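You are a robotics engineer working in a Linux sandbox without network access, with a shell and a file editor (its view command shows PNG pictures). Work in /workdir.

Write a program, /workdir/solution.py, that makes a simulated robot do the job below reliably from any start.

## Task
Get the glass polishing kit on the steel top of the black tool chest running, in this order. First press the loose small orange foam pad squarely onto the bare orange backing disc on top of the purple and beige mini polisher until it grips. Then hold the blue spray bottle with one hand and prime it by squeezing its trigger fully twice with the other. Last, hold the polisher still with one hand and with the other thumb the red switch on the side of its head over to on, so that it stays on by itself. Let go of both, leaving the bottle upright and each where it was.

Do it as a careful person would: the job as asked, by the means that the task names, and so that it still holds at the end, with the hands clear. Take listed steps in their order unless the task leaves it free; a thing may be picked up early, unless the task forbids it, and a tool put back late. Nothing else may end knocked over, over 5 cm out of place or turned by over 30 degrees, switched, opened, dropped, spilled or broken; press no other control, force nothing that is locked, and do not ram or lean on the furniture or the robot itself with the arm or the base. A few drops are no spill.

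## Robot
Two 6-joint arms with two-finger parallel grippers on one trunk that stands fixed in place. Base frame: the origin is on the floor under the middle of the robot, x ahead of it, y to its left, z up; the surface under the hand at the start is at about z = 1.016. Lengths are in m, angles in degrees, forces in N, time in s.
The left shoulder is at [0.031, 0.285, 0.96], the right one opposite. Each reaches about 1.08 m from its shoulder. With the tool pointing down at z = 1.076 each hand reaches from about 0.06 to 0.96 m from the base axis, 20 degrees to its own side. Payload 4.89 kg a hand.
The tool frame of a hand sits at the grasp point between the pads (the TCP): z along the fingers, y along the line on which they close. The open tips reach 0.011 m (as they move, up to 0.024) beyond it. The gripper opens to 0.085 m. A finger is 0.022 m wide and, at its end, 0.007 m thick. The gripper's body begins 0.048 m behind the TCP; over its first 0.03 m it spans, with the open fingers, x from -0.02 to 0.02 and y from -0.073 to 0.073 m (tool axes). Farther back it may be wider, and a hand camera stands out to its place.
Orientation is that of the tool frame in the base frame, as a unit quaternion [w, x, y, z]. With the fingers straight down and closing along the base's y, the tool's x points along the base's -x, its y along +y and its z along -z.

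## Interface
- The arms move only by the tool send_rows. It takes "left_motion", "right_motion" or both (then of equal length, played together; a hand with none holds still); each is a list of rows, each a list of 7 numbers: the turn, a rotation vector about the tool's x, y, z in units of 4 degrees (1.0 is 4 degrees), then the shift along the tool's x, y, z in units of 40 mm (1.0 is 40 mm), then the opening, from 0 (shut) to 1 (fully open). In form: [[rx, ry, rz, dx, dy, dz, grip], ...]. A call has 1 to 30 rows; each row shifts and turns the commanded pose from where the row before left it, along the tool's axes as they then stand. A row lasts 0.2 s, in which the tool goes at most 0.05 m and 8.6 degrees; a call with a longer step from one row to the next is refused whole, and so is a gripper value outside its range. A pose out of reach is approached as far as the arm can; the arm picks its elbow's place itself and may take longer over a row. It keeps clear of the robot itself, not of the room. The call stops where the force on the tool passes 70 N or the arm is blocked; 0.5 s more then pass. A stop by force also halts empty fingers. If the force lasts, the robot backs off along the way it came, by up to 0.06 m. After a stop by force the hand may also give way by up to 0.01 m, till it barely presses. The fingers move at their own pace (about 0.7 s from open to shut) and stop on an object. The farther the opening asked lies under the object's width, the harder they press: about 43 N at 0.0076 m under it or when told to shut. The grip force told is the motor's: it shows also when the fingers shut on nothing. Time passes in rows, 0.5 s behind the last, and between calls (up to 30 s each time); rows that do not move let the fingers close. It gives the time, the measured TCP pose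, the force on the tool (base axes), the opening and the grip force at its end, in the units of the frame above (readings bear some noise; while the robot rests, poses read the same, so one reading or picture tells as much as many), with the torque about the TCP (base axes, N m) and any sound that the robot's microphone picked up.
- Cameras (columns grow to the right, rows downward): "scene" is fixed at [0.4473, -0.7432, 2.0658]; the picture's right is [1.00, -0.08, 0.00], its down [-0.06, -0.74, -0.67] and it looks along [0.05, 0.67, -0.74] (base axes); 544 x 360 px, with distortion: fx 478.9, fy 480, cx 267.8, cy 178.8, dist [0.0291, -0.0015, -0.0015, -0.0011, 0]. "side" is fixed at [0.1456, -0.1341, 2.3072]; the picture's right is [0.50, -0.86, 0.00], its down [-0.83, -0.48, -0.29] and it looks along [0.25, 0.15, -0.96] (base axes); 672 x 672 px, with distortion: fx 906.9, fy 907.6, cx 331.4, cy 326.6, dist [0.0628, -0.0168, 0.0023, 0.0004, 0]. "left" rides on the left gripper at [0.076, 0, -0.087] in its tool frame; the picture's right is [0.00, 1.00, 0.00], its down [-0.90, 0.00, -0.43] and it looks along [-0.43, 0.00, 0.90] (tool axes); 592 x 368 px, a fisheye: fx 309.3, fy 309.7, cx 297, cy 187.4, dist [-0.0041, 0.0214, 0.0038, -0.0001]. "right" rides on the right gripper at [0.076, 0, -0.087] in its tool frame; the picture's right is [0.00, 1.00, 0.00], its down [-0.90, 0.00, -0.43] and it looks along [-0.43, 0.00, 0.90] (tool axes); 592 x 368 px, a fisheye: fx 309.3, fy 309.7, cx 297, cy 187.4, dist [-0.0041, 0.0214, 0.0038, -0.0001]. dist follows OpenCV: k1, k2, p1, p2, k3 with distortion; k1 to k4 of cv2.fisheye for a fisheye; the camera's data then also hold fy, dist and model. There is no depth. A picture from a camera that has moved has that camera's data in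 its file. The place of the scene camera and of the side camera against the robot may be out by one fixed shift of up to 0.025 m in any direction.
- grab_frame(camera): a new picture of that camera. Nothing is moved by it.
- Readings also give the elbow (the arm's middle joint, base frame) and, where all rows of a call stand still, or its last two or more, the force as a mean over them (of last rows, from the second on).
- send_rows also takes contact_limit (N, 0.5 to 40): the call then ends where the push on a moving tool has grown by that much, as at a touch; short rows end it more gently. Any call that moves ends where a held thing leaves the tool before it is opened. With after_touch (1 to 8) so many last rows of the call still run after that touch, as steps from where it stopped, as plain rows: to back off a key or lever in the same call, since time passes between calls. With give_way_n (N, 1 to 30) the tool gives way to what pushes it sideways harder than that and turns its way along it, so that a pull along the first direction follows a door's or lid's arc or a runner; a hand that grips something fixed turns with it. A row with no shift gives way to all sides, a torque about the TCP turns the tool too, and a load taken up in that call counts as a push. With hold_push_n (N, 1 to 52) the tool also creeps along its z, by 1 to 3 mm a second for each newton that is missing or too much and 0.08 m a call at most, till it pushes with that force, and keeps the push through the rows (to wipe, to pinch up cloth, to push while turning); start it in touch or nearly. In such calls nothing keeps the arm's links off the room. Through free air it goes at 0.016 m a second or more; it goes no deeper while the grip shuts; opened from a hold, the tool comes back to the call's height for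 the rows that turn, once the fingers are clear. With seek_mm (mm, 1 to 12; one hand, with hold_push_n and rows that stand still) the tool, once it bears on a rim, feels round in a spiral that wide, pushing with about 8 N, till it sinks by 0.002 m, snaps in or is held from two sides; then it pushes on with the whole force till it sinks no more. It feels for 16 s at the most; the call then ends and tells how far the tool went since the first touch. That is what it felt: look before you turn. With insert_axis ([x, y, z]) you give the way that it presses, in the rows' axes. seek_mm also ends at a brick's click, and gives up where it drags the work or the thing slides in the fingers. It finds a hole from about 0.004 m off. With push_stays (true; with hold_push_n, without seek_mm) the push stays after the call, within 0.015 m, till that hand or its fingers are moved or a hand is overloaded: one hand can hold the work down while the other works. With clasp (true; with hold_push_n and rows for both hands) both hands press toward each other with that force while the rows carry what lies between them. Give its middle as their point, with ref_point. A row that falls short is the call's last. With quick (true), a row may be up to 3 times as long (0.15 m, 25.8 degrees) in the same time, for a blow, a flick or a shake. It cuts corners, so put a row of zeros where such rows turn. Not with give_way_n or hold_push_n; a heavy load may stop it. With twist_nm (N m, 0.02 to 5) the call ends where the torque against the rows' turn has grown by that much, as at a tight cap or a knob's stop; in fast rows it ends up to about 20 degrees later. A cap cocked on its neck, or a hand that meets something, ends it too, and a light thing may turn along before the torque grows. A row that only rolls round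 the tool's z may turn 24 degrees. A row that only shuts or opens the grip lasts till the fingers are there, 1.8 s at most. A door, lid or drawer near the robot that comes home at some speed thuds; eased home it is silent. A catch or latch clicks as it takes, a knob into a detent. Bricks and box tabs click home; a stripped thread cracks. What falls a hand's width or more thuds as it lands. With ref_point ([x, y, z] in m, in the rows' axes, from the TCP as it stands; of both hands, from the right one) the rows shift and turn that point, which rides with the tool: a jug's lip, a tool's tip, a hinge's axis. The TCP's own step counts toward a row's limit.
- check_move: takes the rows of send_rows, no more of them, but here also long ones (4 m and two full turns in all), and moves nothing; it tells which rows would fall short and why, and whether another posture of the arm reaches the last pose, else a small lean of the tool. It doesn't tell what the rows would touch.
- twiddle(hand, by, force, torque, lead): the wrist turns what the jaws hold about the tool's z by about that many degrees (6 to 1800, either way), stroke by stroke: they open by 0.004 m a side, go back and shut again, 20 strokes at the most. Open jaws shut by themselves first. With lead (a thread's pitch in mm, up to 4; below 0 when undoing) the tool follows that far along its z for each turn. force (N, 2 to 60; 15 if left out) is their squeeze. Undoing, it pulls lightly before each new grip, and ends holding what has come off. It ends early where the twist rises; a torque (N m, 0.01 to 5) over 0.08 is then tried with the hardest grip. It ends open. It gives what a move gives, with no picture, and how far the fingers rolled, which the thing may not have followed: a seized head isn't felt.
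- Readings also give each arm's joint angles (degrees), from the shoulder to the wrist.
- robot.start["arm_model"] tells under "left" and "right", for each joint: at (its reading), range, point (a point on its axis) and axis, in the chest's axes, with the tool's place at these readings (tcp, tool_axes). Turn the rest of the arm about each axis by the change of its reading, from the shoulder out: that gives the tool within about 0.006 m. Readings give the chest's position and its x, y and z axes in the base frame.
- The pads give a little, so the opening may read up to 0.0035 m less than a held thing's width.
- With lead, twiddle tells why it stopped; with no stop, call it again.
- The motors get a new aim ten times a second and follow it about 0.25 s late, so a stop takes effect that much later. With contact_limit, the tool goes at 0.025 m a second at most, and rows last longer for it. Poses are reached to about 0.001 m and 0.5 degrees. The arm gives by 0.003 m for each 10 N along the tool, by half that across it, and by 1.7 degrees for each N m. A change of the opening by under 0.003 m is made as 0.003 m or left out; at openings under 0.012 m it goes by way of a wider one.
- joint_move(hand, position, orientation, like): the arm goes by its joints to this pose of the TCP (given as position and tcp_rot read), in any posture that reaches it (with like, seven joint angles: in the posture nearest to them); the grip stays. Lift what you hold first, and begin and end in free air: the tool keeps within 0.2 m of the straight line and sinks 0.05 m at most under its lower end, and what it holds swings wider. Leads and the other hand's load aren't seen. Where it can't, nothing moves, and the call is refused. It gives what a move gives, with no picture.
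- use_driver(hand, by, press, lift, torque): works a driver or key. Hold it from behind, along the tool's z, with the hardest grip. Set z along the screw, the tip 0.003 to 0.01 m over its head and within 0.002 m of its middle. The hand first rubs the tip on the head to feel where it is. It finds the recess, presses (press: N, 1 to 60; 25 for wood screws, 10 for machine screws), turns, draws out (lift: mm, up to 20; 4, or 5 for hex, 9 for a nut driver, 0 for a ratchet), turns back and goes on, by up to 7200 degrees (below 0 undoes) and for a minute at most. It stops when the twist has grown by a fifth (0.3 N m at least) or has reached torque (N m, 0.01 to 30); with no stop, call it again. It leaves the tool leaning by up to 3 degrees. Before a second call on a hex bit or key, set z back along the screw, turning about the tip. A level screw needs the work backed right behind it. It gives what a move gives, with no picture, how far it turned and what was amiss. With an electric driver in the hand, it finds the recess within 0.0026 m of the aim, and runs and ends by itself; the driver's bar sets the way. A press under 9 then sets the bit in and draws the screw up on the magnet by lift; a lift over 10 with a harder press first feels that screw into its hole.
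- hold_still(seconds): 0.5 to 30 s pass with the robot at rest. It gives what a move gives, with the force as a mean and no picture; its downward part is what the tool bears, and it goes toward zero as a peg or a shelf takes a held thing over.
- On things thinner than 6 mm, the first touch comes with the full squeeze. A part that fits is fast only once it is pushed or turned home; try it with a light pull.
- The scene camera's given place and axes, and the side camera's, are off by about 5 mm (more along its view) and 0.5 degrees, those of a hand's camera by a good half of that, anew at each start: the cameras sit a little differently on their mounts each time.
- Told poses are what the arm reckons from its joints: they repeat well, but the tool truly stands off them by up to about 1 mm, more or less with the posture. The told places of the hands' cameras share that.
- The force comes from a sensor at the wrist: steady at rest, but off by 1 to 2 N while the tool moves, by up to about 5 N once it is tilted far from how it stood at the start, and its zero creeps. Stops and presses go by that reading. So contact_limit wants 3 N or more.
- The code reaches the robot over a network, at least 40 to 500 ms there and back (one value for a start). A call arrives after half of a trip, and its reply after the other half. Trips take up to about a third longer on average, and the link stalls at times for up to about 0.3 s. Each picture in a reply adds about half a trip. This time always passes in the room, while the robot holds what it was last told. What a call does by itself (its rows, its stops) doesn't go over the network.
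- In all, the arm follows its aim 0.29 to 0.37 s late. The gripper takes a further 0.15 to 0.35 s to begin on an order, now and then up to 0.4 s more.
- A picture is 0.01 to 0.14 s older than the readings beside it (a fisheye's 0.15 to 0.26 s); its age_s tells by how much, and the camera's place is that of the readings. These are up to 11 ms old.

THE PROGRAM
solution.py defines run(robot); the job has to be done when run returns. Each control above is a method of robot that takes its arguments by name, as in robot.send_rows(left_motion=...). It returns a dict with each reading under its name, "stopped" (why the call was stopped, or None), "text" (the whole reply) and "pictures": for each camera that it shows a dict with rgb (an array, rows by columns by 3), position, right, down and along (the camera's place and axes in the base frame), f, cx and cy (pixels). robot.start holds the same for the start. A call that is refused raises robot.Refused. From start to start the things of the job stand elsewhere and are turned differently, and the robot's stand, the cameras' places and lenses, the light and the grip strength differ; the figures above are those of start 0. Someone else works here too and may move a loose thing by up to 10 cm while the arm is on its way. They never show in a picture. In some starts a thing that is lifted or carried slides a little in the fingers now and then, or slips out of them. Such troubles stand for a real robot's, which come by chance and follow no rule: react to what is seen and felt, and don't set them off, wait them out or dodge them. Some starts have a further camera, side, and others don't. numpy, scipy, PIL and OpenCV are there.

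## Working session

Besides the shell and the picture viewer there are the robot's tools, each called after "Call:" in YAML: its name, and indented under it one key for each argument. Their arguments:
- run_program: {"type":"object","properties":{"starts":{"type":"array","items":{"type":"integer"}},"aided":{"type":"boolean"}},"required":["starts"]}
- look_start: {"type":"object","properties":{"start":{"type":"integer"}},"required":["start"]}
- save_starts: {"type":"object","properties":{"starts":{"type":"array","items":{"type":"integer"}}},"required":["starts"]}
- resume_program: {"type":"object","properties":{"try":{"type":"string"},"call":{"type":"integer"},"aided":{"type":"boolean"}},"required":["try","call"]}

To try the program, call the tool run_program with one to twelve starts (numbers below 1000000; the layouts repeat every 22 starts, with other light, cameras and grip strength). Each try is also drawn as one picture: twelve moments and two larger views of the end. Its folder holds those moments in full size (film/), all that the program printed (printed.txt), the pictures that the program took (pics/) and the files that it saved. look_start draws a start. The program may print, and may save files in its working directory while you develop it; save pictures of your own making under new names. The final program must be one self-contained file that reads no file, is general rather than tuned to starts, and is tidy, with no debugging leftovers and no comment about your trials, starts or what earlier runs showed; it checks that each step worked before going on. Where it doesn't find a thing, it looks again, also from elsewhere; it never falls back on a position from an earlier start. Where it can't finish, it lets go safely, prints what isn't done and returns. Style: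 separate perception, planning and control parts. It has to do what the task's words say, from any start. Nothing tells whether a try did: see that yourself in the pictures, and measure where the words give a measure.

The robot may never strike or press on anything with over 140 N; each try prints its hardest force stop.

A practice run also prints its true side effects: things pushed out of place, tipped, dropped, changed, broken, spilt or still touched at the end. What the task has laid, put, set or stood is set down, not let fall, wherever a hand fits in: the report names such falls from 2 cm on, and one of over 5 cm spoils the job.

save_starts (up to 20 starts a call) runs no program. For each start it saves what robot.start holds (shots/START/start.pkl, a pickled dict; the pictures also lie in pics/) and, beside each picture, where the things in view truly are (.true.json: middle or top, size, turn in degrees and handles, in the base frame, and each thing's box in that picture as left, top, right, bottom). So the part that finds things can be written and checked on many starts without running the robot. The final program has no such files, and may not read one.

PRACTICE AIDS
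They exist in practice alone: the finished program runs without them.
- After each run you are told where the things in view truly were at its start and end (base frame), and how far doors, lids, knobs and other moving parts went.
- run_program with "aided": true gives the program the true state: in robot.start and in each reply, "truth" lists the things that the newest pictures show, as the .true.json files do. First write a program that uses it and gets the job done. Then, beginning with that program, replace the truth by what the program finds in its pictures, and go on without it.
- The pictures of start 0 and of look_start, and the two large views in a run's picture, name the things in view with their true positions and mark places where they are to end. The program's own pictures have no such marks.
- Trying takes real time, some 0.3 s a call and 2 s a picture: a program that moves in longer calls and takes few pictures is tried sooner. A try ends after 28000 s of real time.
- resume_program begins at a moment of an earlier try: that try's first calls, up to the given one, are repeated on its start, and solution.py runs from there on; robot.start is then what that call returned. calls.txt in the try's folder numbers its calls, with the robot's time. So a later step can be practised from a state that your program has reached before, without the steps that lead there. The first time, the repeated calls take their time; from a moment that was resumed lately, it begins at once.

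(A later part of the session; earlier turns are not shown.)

View /workdir/v/m_scene0.jpg

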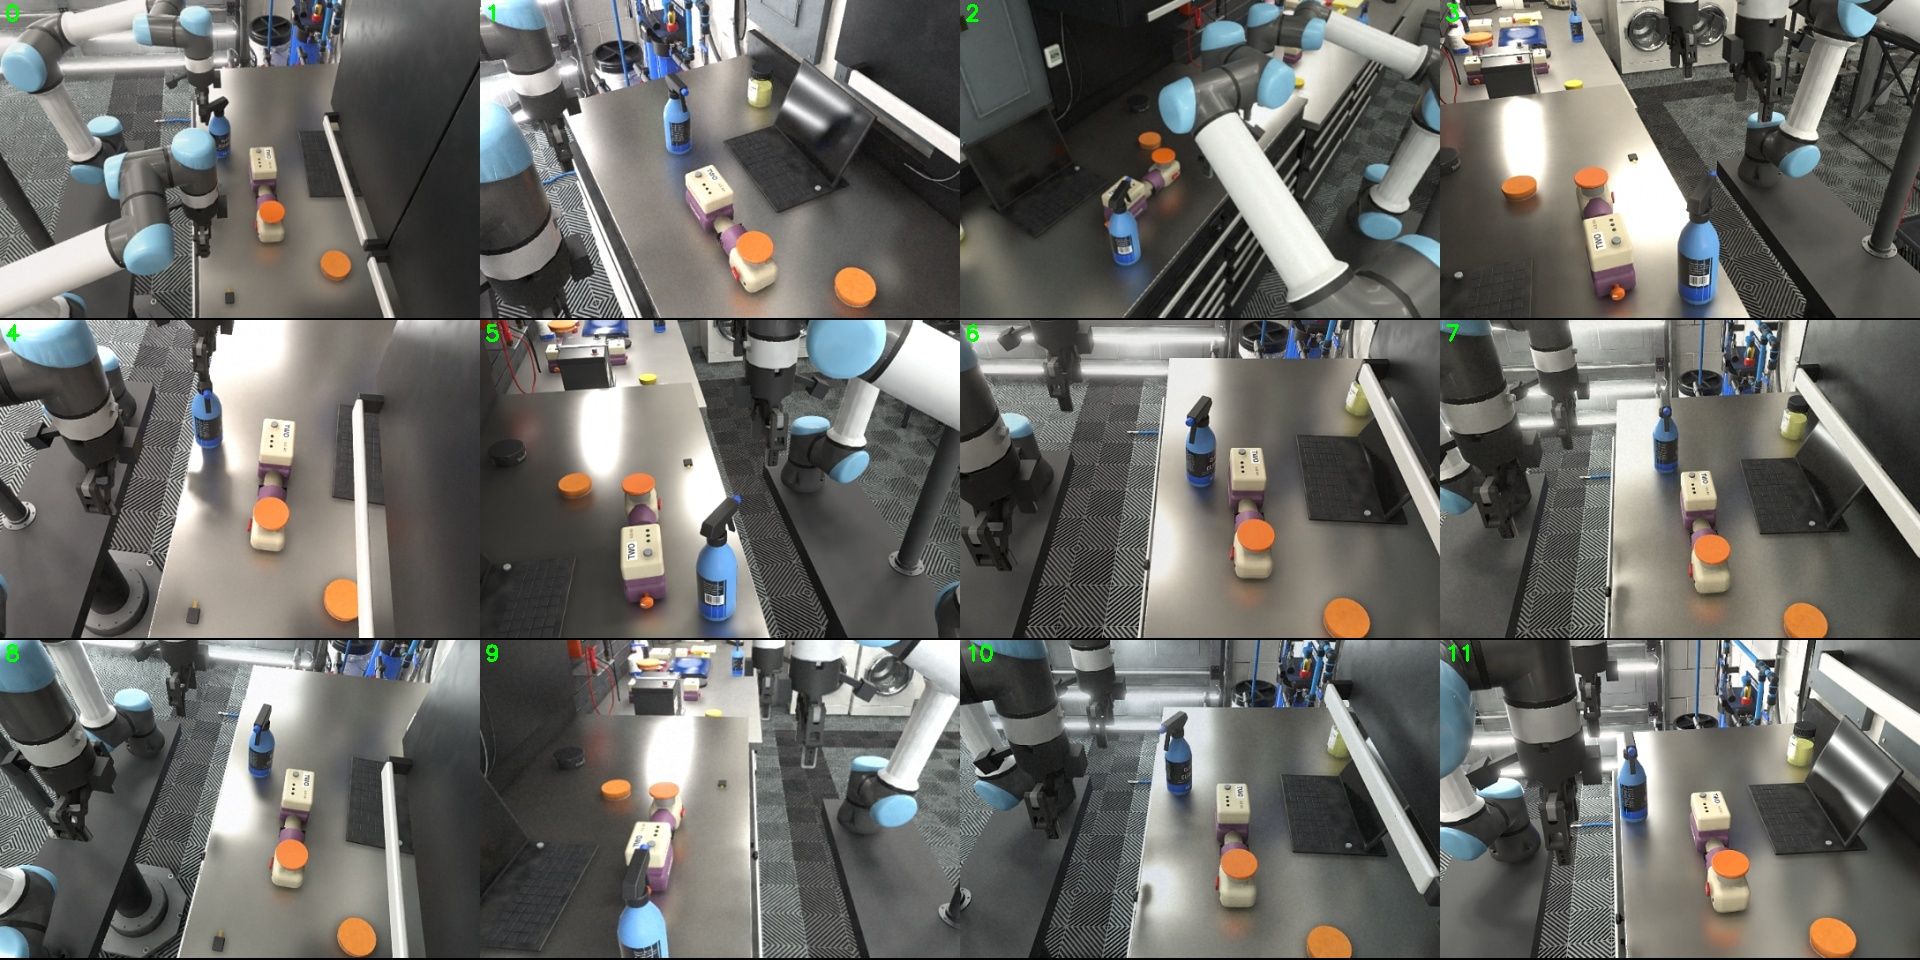

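View /workdir/v/m_side0.jpg

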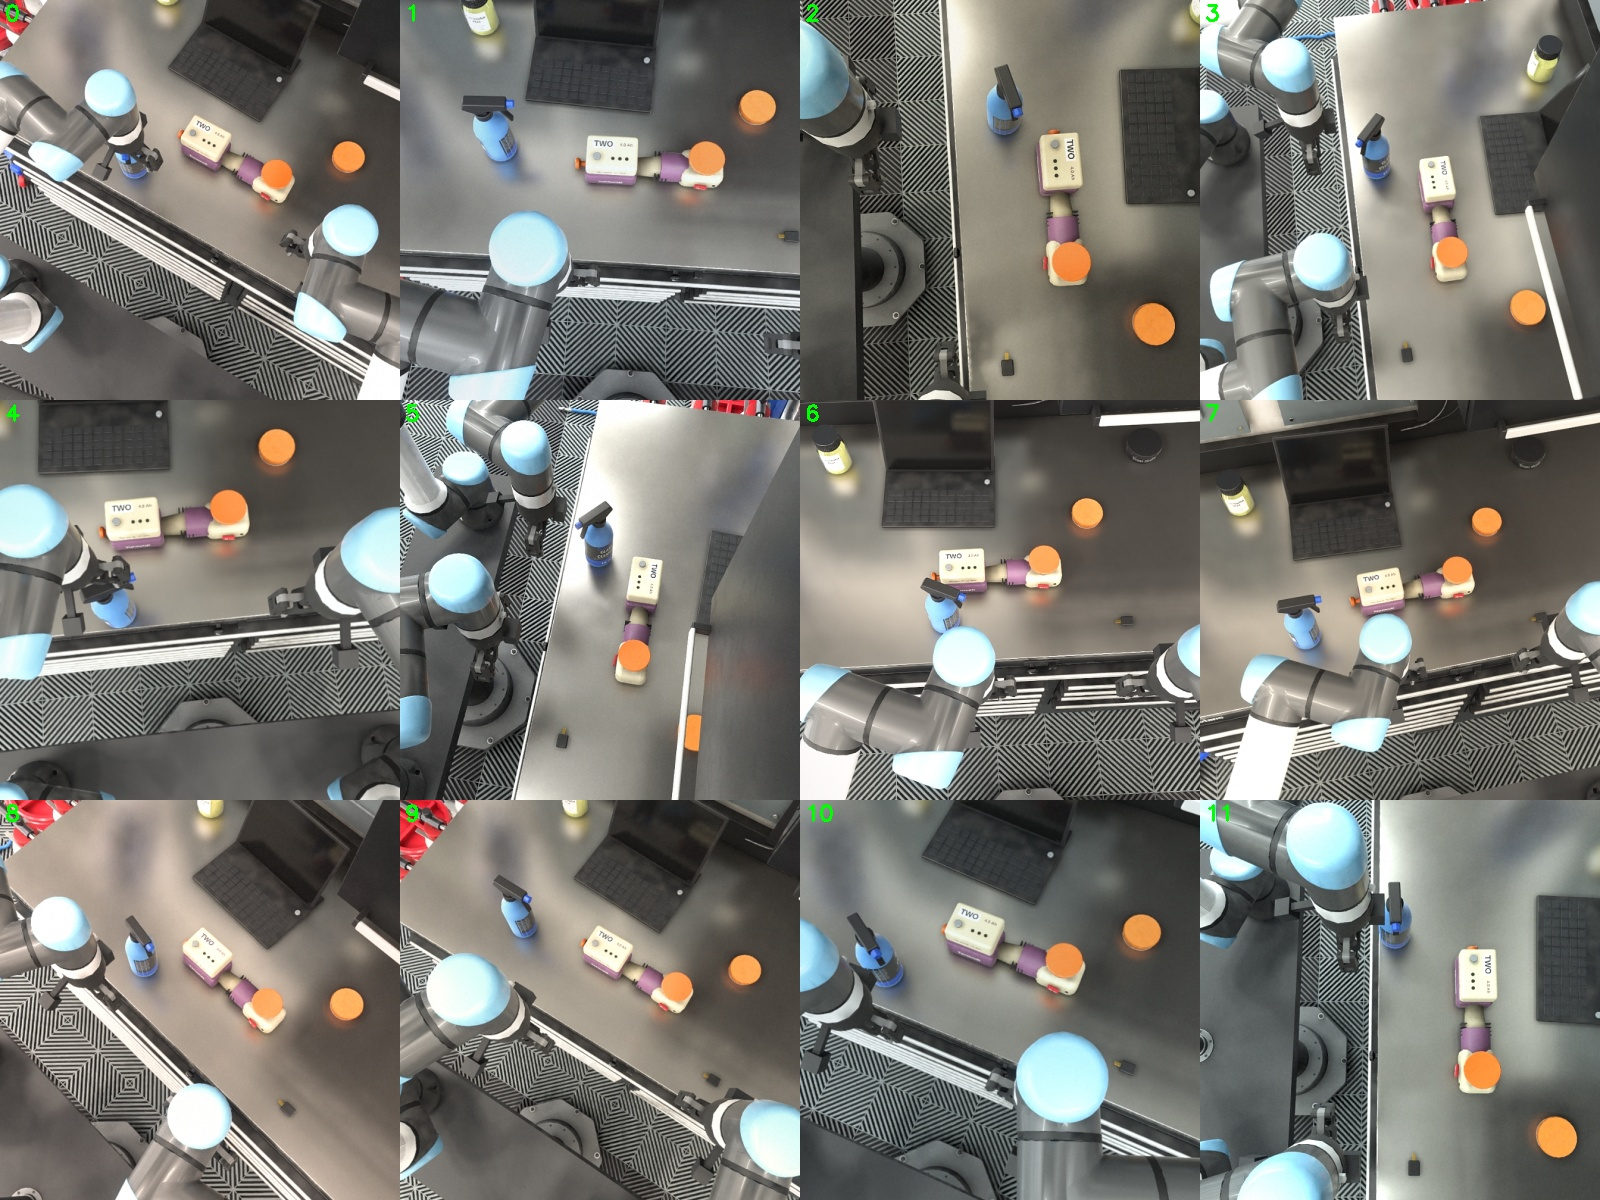

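View /workdir/v/m_right0.jpg

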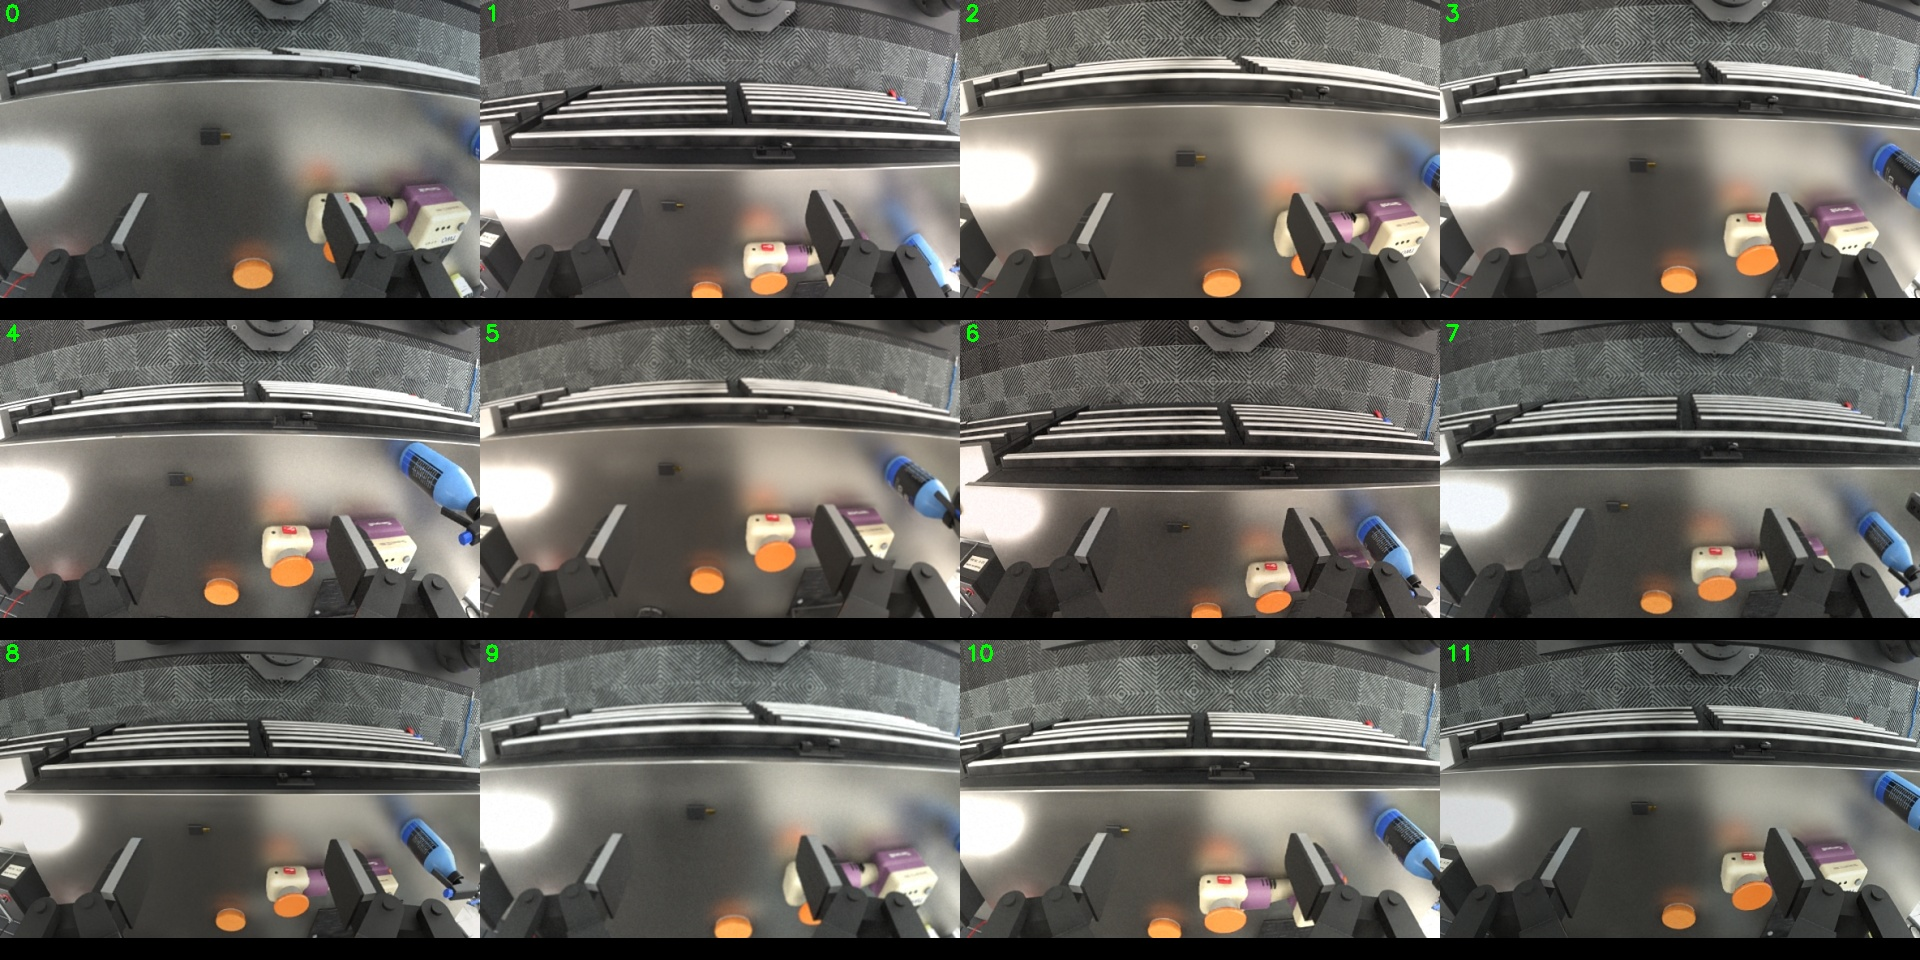

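```bash
cd /workdir; cat > camlib.py <<'E'
import numpy as np, cv2, pickle, json, glob
def K(p): return np.array([[p['f'],0,p['cx']],[0,p.get('fy',p['f']),p['cy']],[0,0,1.]])
def Rc(p): return np.array([p['right'],p['down'],p['along']],float)
def project(p,X):
    X=np.atleast_2d(np.asarray(X,float)); c=(X-np.asarray(p['position']))@Rc(p).T
    d=np.asarray(p['dist'],float)
    if p.get('model')=='fisheye':
        r=np.hypot(c[:,0],c[:,1])+1e-12; th=np.arctan2(r,c[:,2])
        td=th*(1+d[0]*th**2+d[1]*th**4+d[2]*th**6+d[3]*th**8)
        x=c[:,0]/r*td; y=c[:,1]/r*td
    else:
        a=c[:,0]/c[:,2]; b=c[:,1]/c[:,2]; r2=a*a+b*b
        k=1+d[0]*r2+d[1]*r2**2+d[4]*r2**3
        x=a*k+2*d[2]*a*b+d[3]*(r2+2*a*a); y=b*k+d[2]*(r2+2*b*b)+2*d[3]*a*b
    return np.c_[p['f']*x+p['cx'],p['fy']*y+p['cy']]
def rays(p,uv):
    uv=np.atleast_2d(np.asarray(uv,float)); d=np.asarray(p['dist'],float)
    if p.get('model')=='fisheye':
        x=(uv[:,0]-p['cx'])/p['f']; y=(uv[:,1]-p['cy'])/p['fy']; td=np.hypot(x,y)+1e-12; th=td.copy()
        for _ in range(12): th=td/(1+d[0]*th**2+d[1]*th**4+d[2]*th**6+d[3]*th**8)
        c=np.c_[x/td*np.sin(th),y/td*np.sin(th),np.cos(th)]
    else:
        n=cv2.undistortPoints(uv.reshape(-1,1,2),K(p),d).reshape(-1,2); c=np.c_[n,np.ones(len(n))]
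        c/=np.linalg.norm(c,axis=1)[:,None]
    return c@Rc(p)
def onz(p,uv,z):
    r=rays(p,uv); o=np.asarray(p['position']); return o+r*((z-o[2])/r[:,2])[:,None]
def tri(obs):
    A=np.zeros((3,3)); b=np.zeros(3)
    for p,uv in obs:
        r=rays(p,uv)[0]; M=np.eye(3)-np.outer(r,r); A+=M; b+=M@np.asarray(p['position'])
    X=np.linalg.solve(A,b)
    return X,[np.round(project(p,X)[0]-uv,1) for p,uv in obs]
def start(s): return pickle.load(open(f'/workdir/shots/{s}/start.pkl','rb'))
def truth(s):
    th={}
    for f in glob.glob(f'/workdir/shots/{s}/pics/*.true.json'):
        for t in json.load(open(f))['things']: th[t['name']]=t
    return th
def loadpic(path):
    p=json.load(open(path[:-4]+'.json')); p['rgb']=cv2.imread(path)[:,:,::-1].copy(); return p
def zoom(p,box,sc,grid=20):
    x0,y0,x1,y1=box; im=p['rgb'][y0:y1,x0:x1,::-1]
    im=cv2.resize(im,None,fx=sc,fy=sc,interpolation=cv2.INTER_CUBIC)
    if grid:
        for x in range((x0//grid+1)*grid,x1,grid):
            X=int((x-x0+.5)*sc); cv2.line(im,(X,0),(X,8),(0,255,0),1); cv2.putText(im,str(x),(X-12,20),0,0.4,(0,255,0),1)
        for y in range((y0//grid+1)*grid,y1,grid):
            Y=int((y-y0+.5)*sc); cv2.line(im,(0,Y),(8,Y),(0,255,0),1); cv2.putText(im,str(y),(10,Y+4),0,0.4,(0,255,0),1)
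    return im
E
python3 - <<'E'
from camlib import *
ims=[]
for s in [0,4,8,1]:
    p=start(s)['pictures']['scene']; ims.append(zoom(p,(0,0,544,360),1.75,40))
cv2.imwrite('v/a.jpg',np.vstack([np.hstack(ims[:2]),np.hstack(ims[2:])]))
E
```

```text
(no output)
```

View /workdir/v/a.jpg

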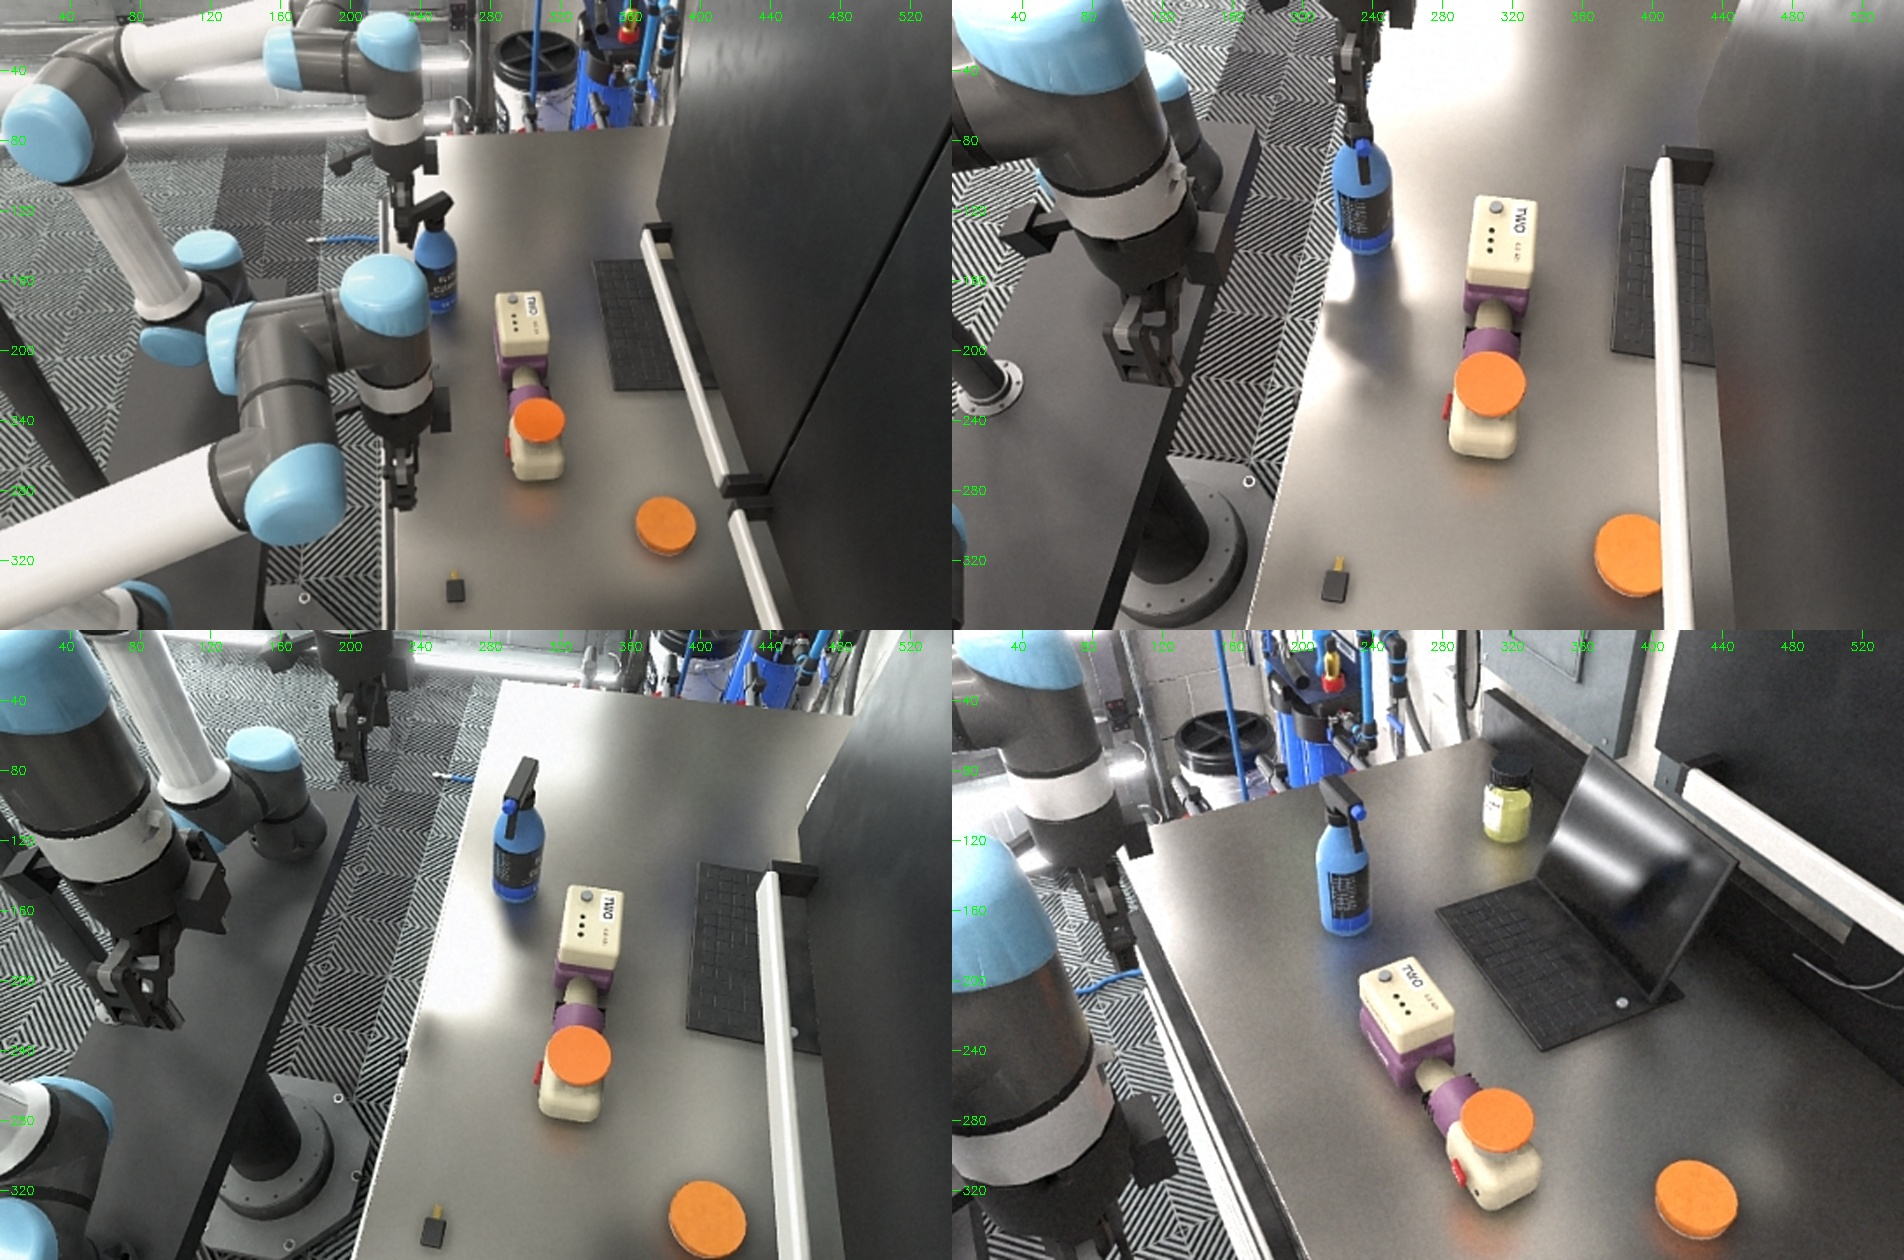

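View /workdir/v/m_scene1.jpg

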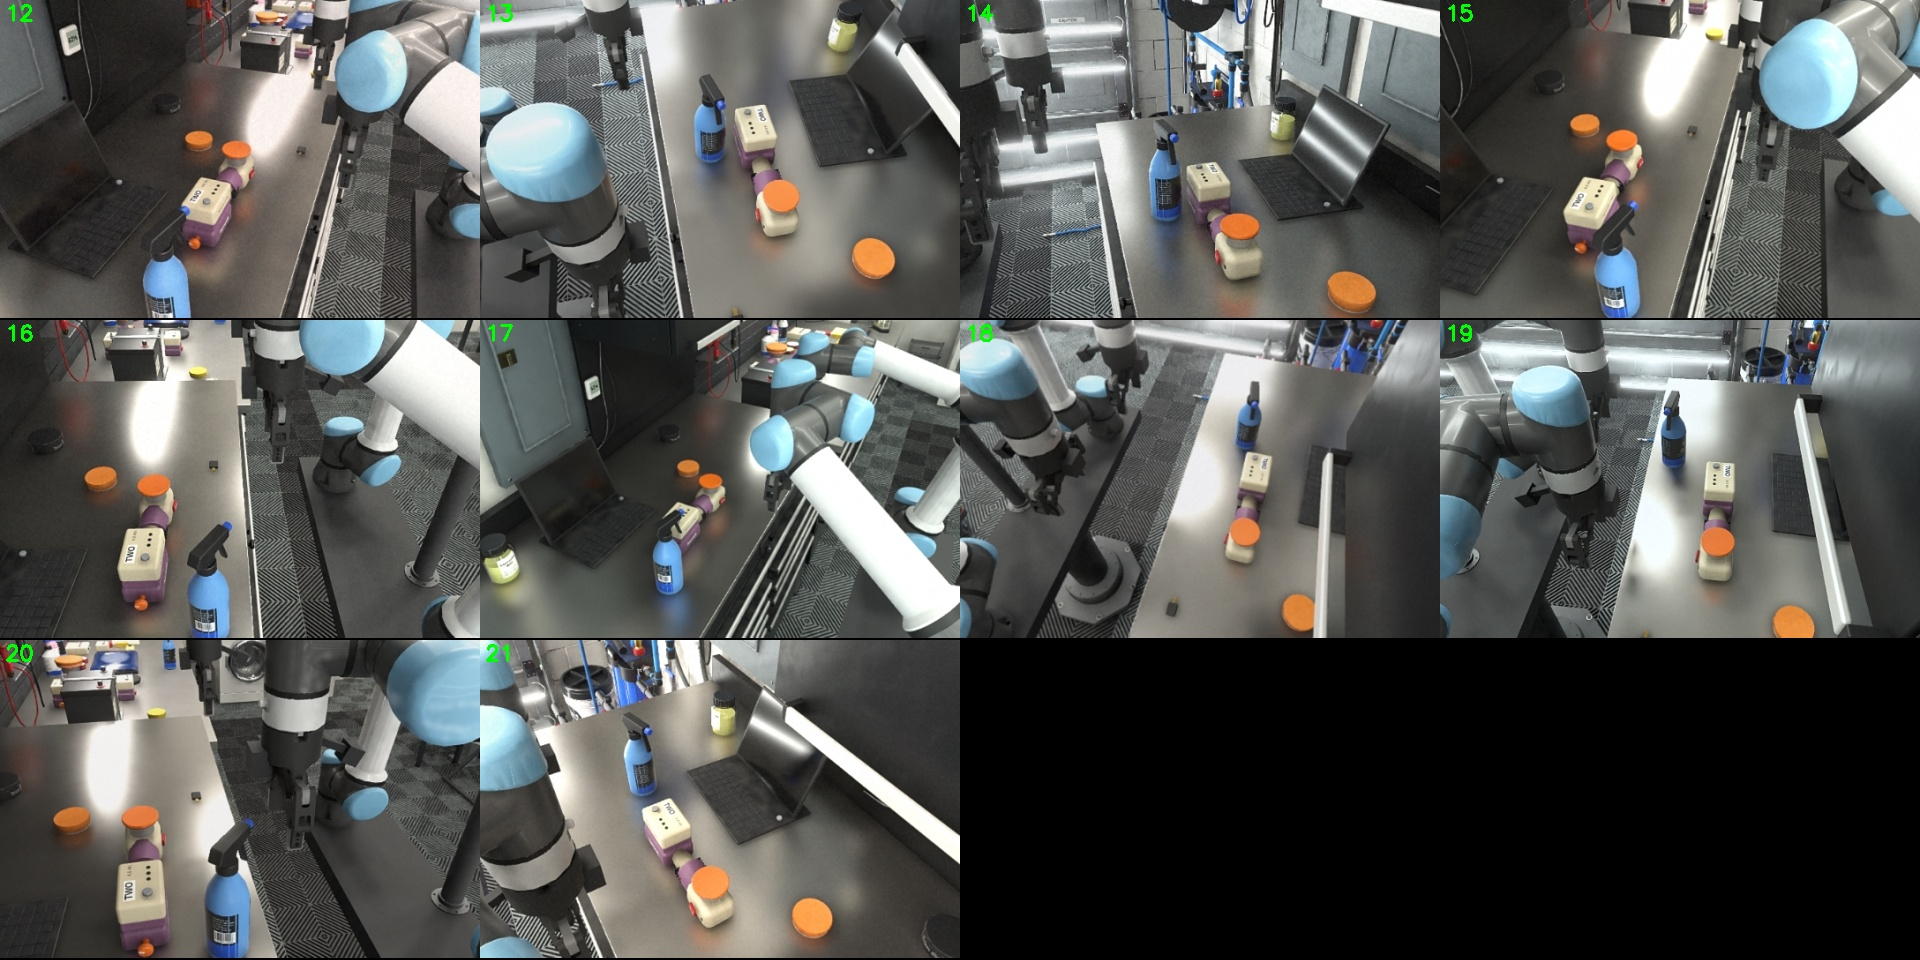

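```bash
cd /workdir; python3 - <<'E'
from camlib import *
def rel(s,cam):
    p=dict(start(s)['pictures'][cam]); c=np.array(truth(s)['mini polisher backing plate']['centre']); c[2]=0
    p['position']=p['position']-c; return p
obs=[(rel(0,'scene'),np.array([647,232])/1.75),(rel(4,'scene'),np.array([1663-952,160])/1.75),(rel(8,'scene'),np.array([768,873-630])/1.75),(rel(1,'scene'),np.array([1688-952,775-630])/1.75)]
print('bar end',tri(obs))
obs=[(rel(0,'scene'),np.array([657,203])/1.75),(rel(8,'scene'),np.array([798,828-630])/1.75),(rel(1,'scene'),np.array([1656-952,745-630])/1.75)]
print('cab corner',tri(obs))
for uv in [(594,261),(613,390)]: print('laptop',onz(rel(0,'scene'),np.array(uv)/1.75,1.03))
for uv in [(440,137),(395,620)]: print('edge',onz(rel(0,'scene'),np.array(uv)/1.75,1.016))
ims=[]
for s,cam in [(16,'scene'),(20,'scene'),(5,'scene'),(1,'side'),(7,'side'),(6,'scene')]:
    p=start(s)['pictures'][cam]; c=project(p,truth(s)['glass cleaner spray bottle']['centre']+np.array([0,0,.03]))[0].astype(int)
    x0=max(0,min(c[0]-50,p['rgb'].shape[1]-100)); y0=max(0,min(c[1]-75,p['rgb'].shape[0]-150))
    ims.append(zoom(p,(x0,y0,x0+100,y0+150),4,0))
cv2.imwrite('v/a.jpg',np.vstack([np.hstack(ims[:3]),np.hstack(ims[3:])]))
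E
```

```text
bar end (array([ 0.06943731, -0.06116863,  1.50551443]), [array([-1.7, -3. ]), array([-0.8, 10.9]), array([3.4, 2.2]), array([-3.7, -5.1])])
cab corner (array([ 0.09576615, -0.00621019,  1.48985159]), [array([-1.1, -0.7]), array([2. , 4.2]), array([-1.7, -2. ])])
laptop [[0.15034299 0.37602092 1.03      ]]
laptop [[0.12925872 0.09190021 1.03      ]]
edge [[-0.10140495  0.78163829  1.016     ]]
edge [[-0.21280153 -0.23577646  1.016     ]]
```

View /workdir/v/a.jpg

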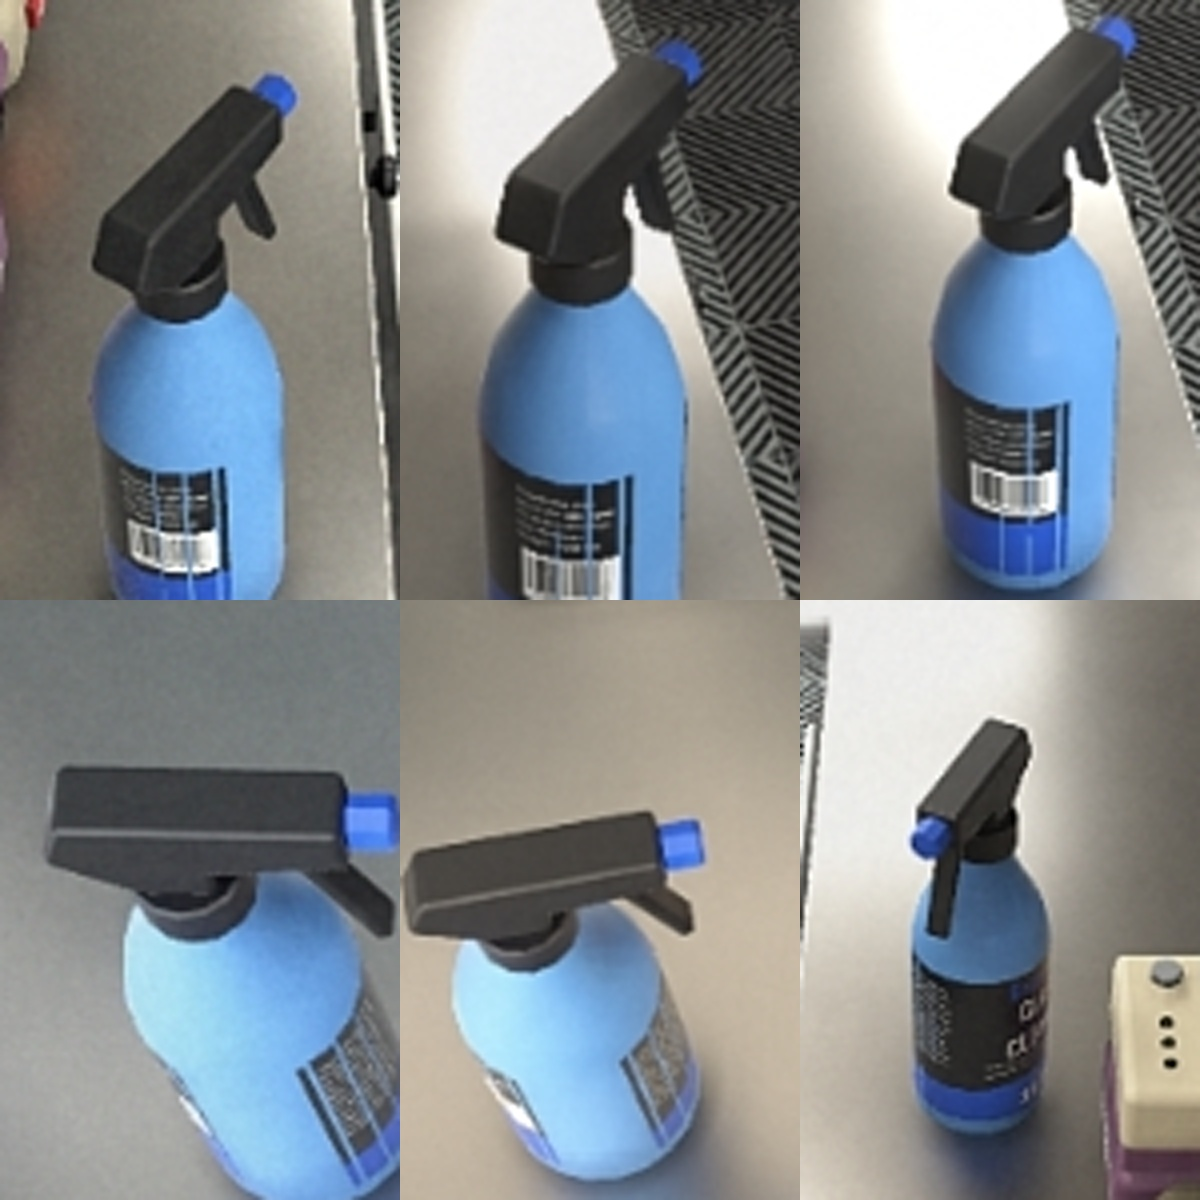

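```bash
cd /workdir; python3 - <<'E'
from camlib import *
for s in range(22):
    t=truth(s); c=np.array(t['mini polisher backing plate']['centre'])
    b=t['glass cleaner spray bottle']; y=np.radians(b['yaw']); f=-np.array([np.cos(y),np.sin(y),0])
    tr=t['spray trigger']
    print(s,'knob-disc',np.round(np.array(t['chest lock knob']['centre'])-c,3) if 'chest lock knob' in t else None,'disc',c[:2],'bottle-disc',np.round(np.array(b['centre'])-c,3)[:2],b['yaw'], 'piv',np.round((np.array(tr['pivot'])-b['centre'])@f,4),'handle',np.round((np.array(tr['handles'][0])-b['centre'])@f,4))
def rel(s,cam):
    p=dict(start(s)['pictures'][cam]); c=np.array(truth(s)['mini polisher backing plate']['centre']); c[2]=0
    p['position']=p['position']-c; return p
ims=[]
for s,cam in [(0,'side'),(3,'side'),(5,'side'),(6,'side'),(8,'side'),(7,'side')]:
    p=start(s)['pictures'][cam]; p=dict(p); p['rgb']=(255*(p['rgb']/255.)**.6).astype(np.uint8); ims.append(zoom(p,(0,0,672,672),1,50))
cv2.imwrite('v/a.jpg',np.vstack([np.hstack(ims[:3]),np.hstack(ims[3:])]))
E
```

```text
0 knob-disc [-0.221  0.035 -0.161] disc [ 0.6  -0.07] bottle-disc [-0.132  0.321] 35.0 piv 0.0272 handle 0.038
1 knob-disc [-0.221  0.035 -0.161] disc [ 0.7  -0.07] bottle-disc [0.035 0.431] 92.0 piv 0.027 handle 0.038
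2 knob-disc [-0.221  0.035 -0.161] disc [ 0.65 -0.02] bottle-disc [-0.098  0.3  ] 105.0 piv 0.0269 handle 0.0383
3 knob-disc [-0.221  0.035 -0.161] disc [ 0.65 -0.12] bottle-disc [-0.145  0.276] 50.0 piv 0.0262 handle 0.0369
4 knob-disc [-0.221  0.035 -0.161] disc [ 0.6  -0.07] bottle-disc [-0.168  0.235] 107.0 piv 0.0272 handle 0.0376
5 knob-disc [-0.221  0.035 -0.161] disc [ 0.6  -0.07] bottle-disc [-0.131  0.272] 47.0 piv 0.0262 handle 0.0375
6 knob-disc [-0.221  0.035 -0.161] disc [ 0.7  -0.02] bottle-disc [-0.107  0.232] 65.0 piv 0.0264 handle 0.0376
7 knob-disc [-0.221  0.035 -0.161] disc [ 0.65 -0.12] bottle-disc [-0.061  0.384] 89.0 piv 0.027 handle 0.038
8 knob-disc [-0.221  0.035 -0.161] disc [ 0.65 -0.12] bottle-disc [-0.113  0.299] 80.0 piv 0.0265 handle 0.0386
9 knob-disc [-0.221  0.035 -0.161] disc [ 0.65 -0.07] bottle-disc [-0.039  0.425] 89.0 piv 0.026 handle 0.037
10 knob-disc [-0.221  0.035 -0.161] disc [ 0.65 -0.12] bottle-disc [-0.137  0.336] 57.0 piv 0.0266 handle 0.0383
11 knob-disc [-0.221  0.035 -0.161] disc [ 0.6  -0.07] bottle-disc [-0.171  0.298] 93.0 piv 0.0271 handle 0.0381
12 knob-disc [-0.221  0.035 -0.161] disc [ 0.65 -0.12] bottle-disc [-0.032  0.428] 76.0 piv 0.0267 handle 0.0381
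13 knob-disc [-0.221  0.035 -0.161] disc [ 0.7  -0.07] bottle-disc [-0.099  0.198] 102.0 piv 0.0265 handle 0.0376
14 knob-disc [-0.221  0.035 -0.161] disc [ 0.7  -0.07] bottle-disc [-0.092  0.2  ] 100.0 piv 0.0275 handle 0.0386
15 knob-disc [-0.221  0.035 -0.161] disc [ 0.7  -0.12] bottle-disc [-0.116  0.341] 72.0 piv 0.0266 handle 0.0379
16 knob-disc [-0.221  0.035 -0.161] disc [ 0.6  -0.02] bottle-disc [-0.132  0.3  ] 55.0 piv 0.0272 handle 0.038
17 knob-disc [-0.221  0.035 -0.161] disc [ 0.65 -0.07] bottle-disc [-0.063  0.339] 78.0 piv 0.0265 handle 0.0376
18 knob-disc [-0.221  0.035 -0.161] disc [ 0.7  -0.07] bottle-disc [-0.049  0.353] 99.0 piv 0.0273 handle 0.0385
19 knob-disc [-0.221  0.035 -0.161] disc [ 0.65 -0.07] bottle-disc [-0.135  0.331] 82.0 piv 0.0263 handle 0.0373
20 knob-disc [-0.221  0.035 -0.161] disc [ 0.65 -0.07] bottle-disc [-0.136  0.258] 48.0 piv 0.0262 handle 0.0375
21 knob-disc [-0.221  0.035 -0.161] disc [ 0.6  -0.07] bottle-disc [0.03  0.394] 104.0 piv 0.0267 handle 0.0381
```

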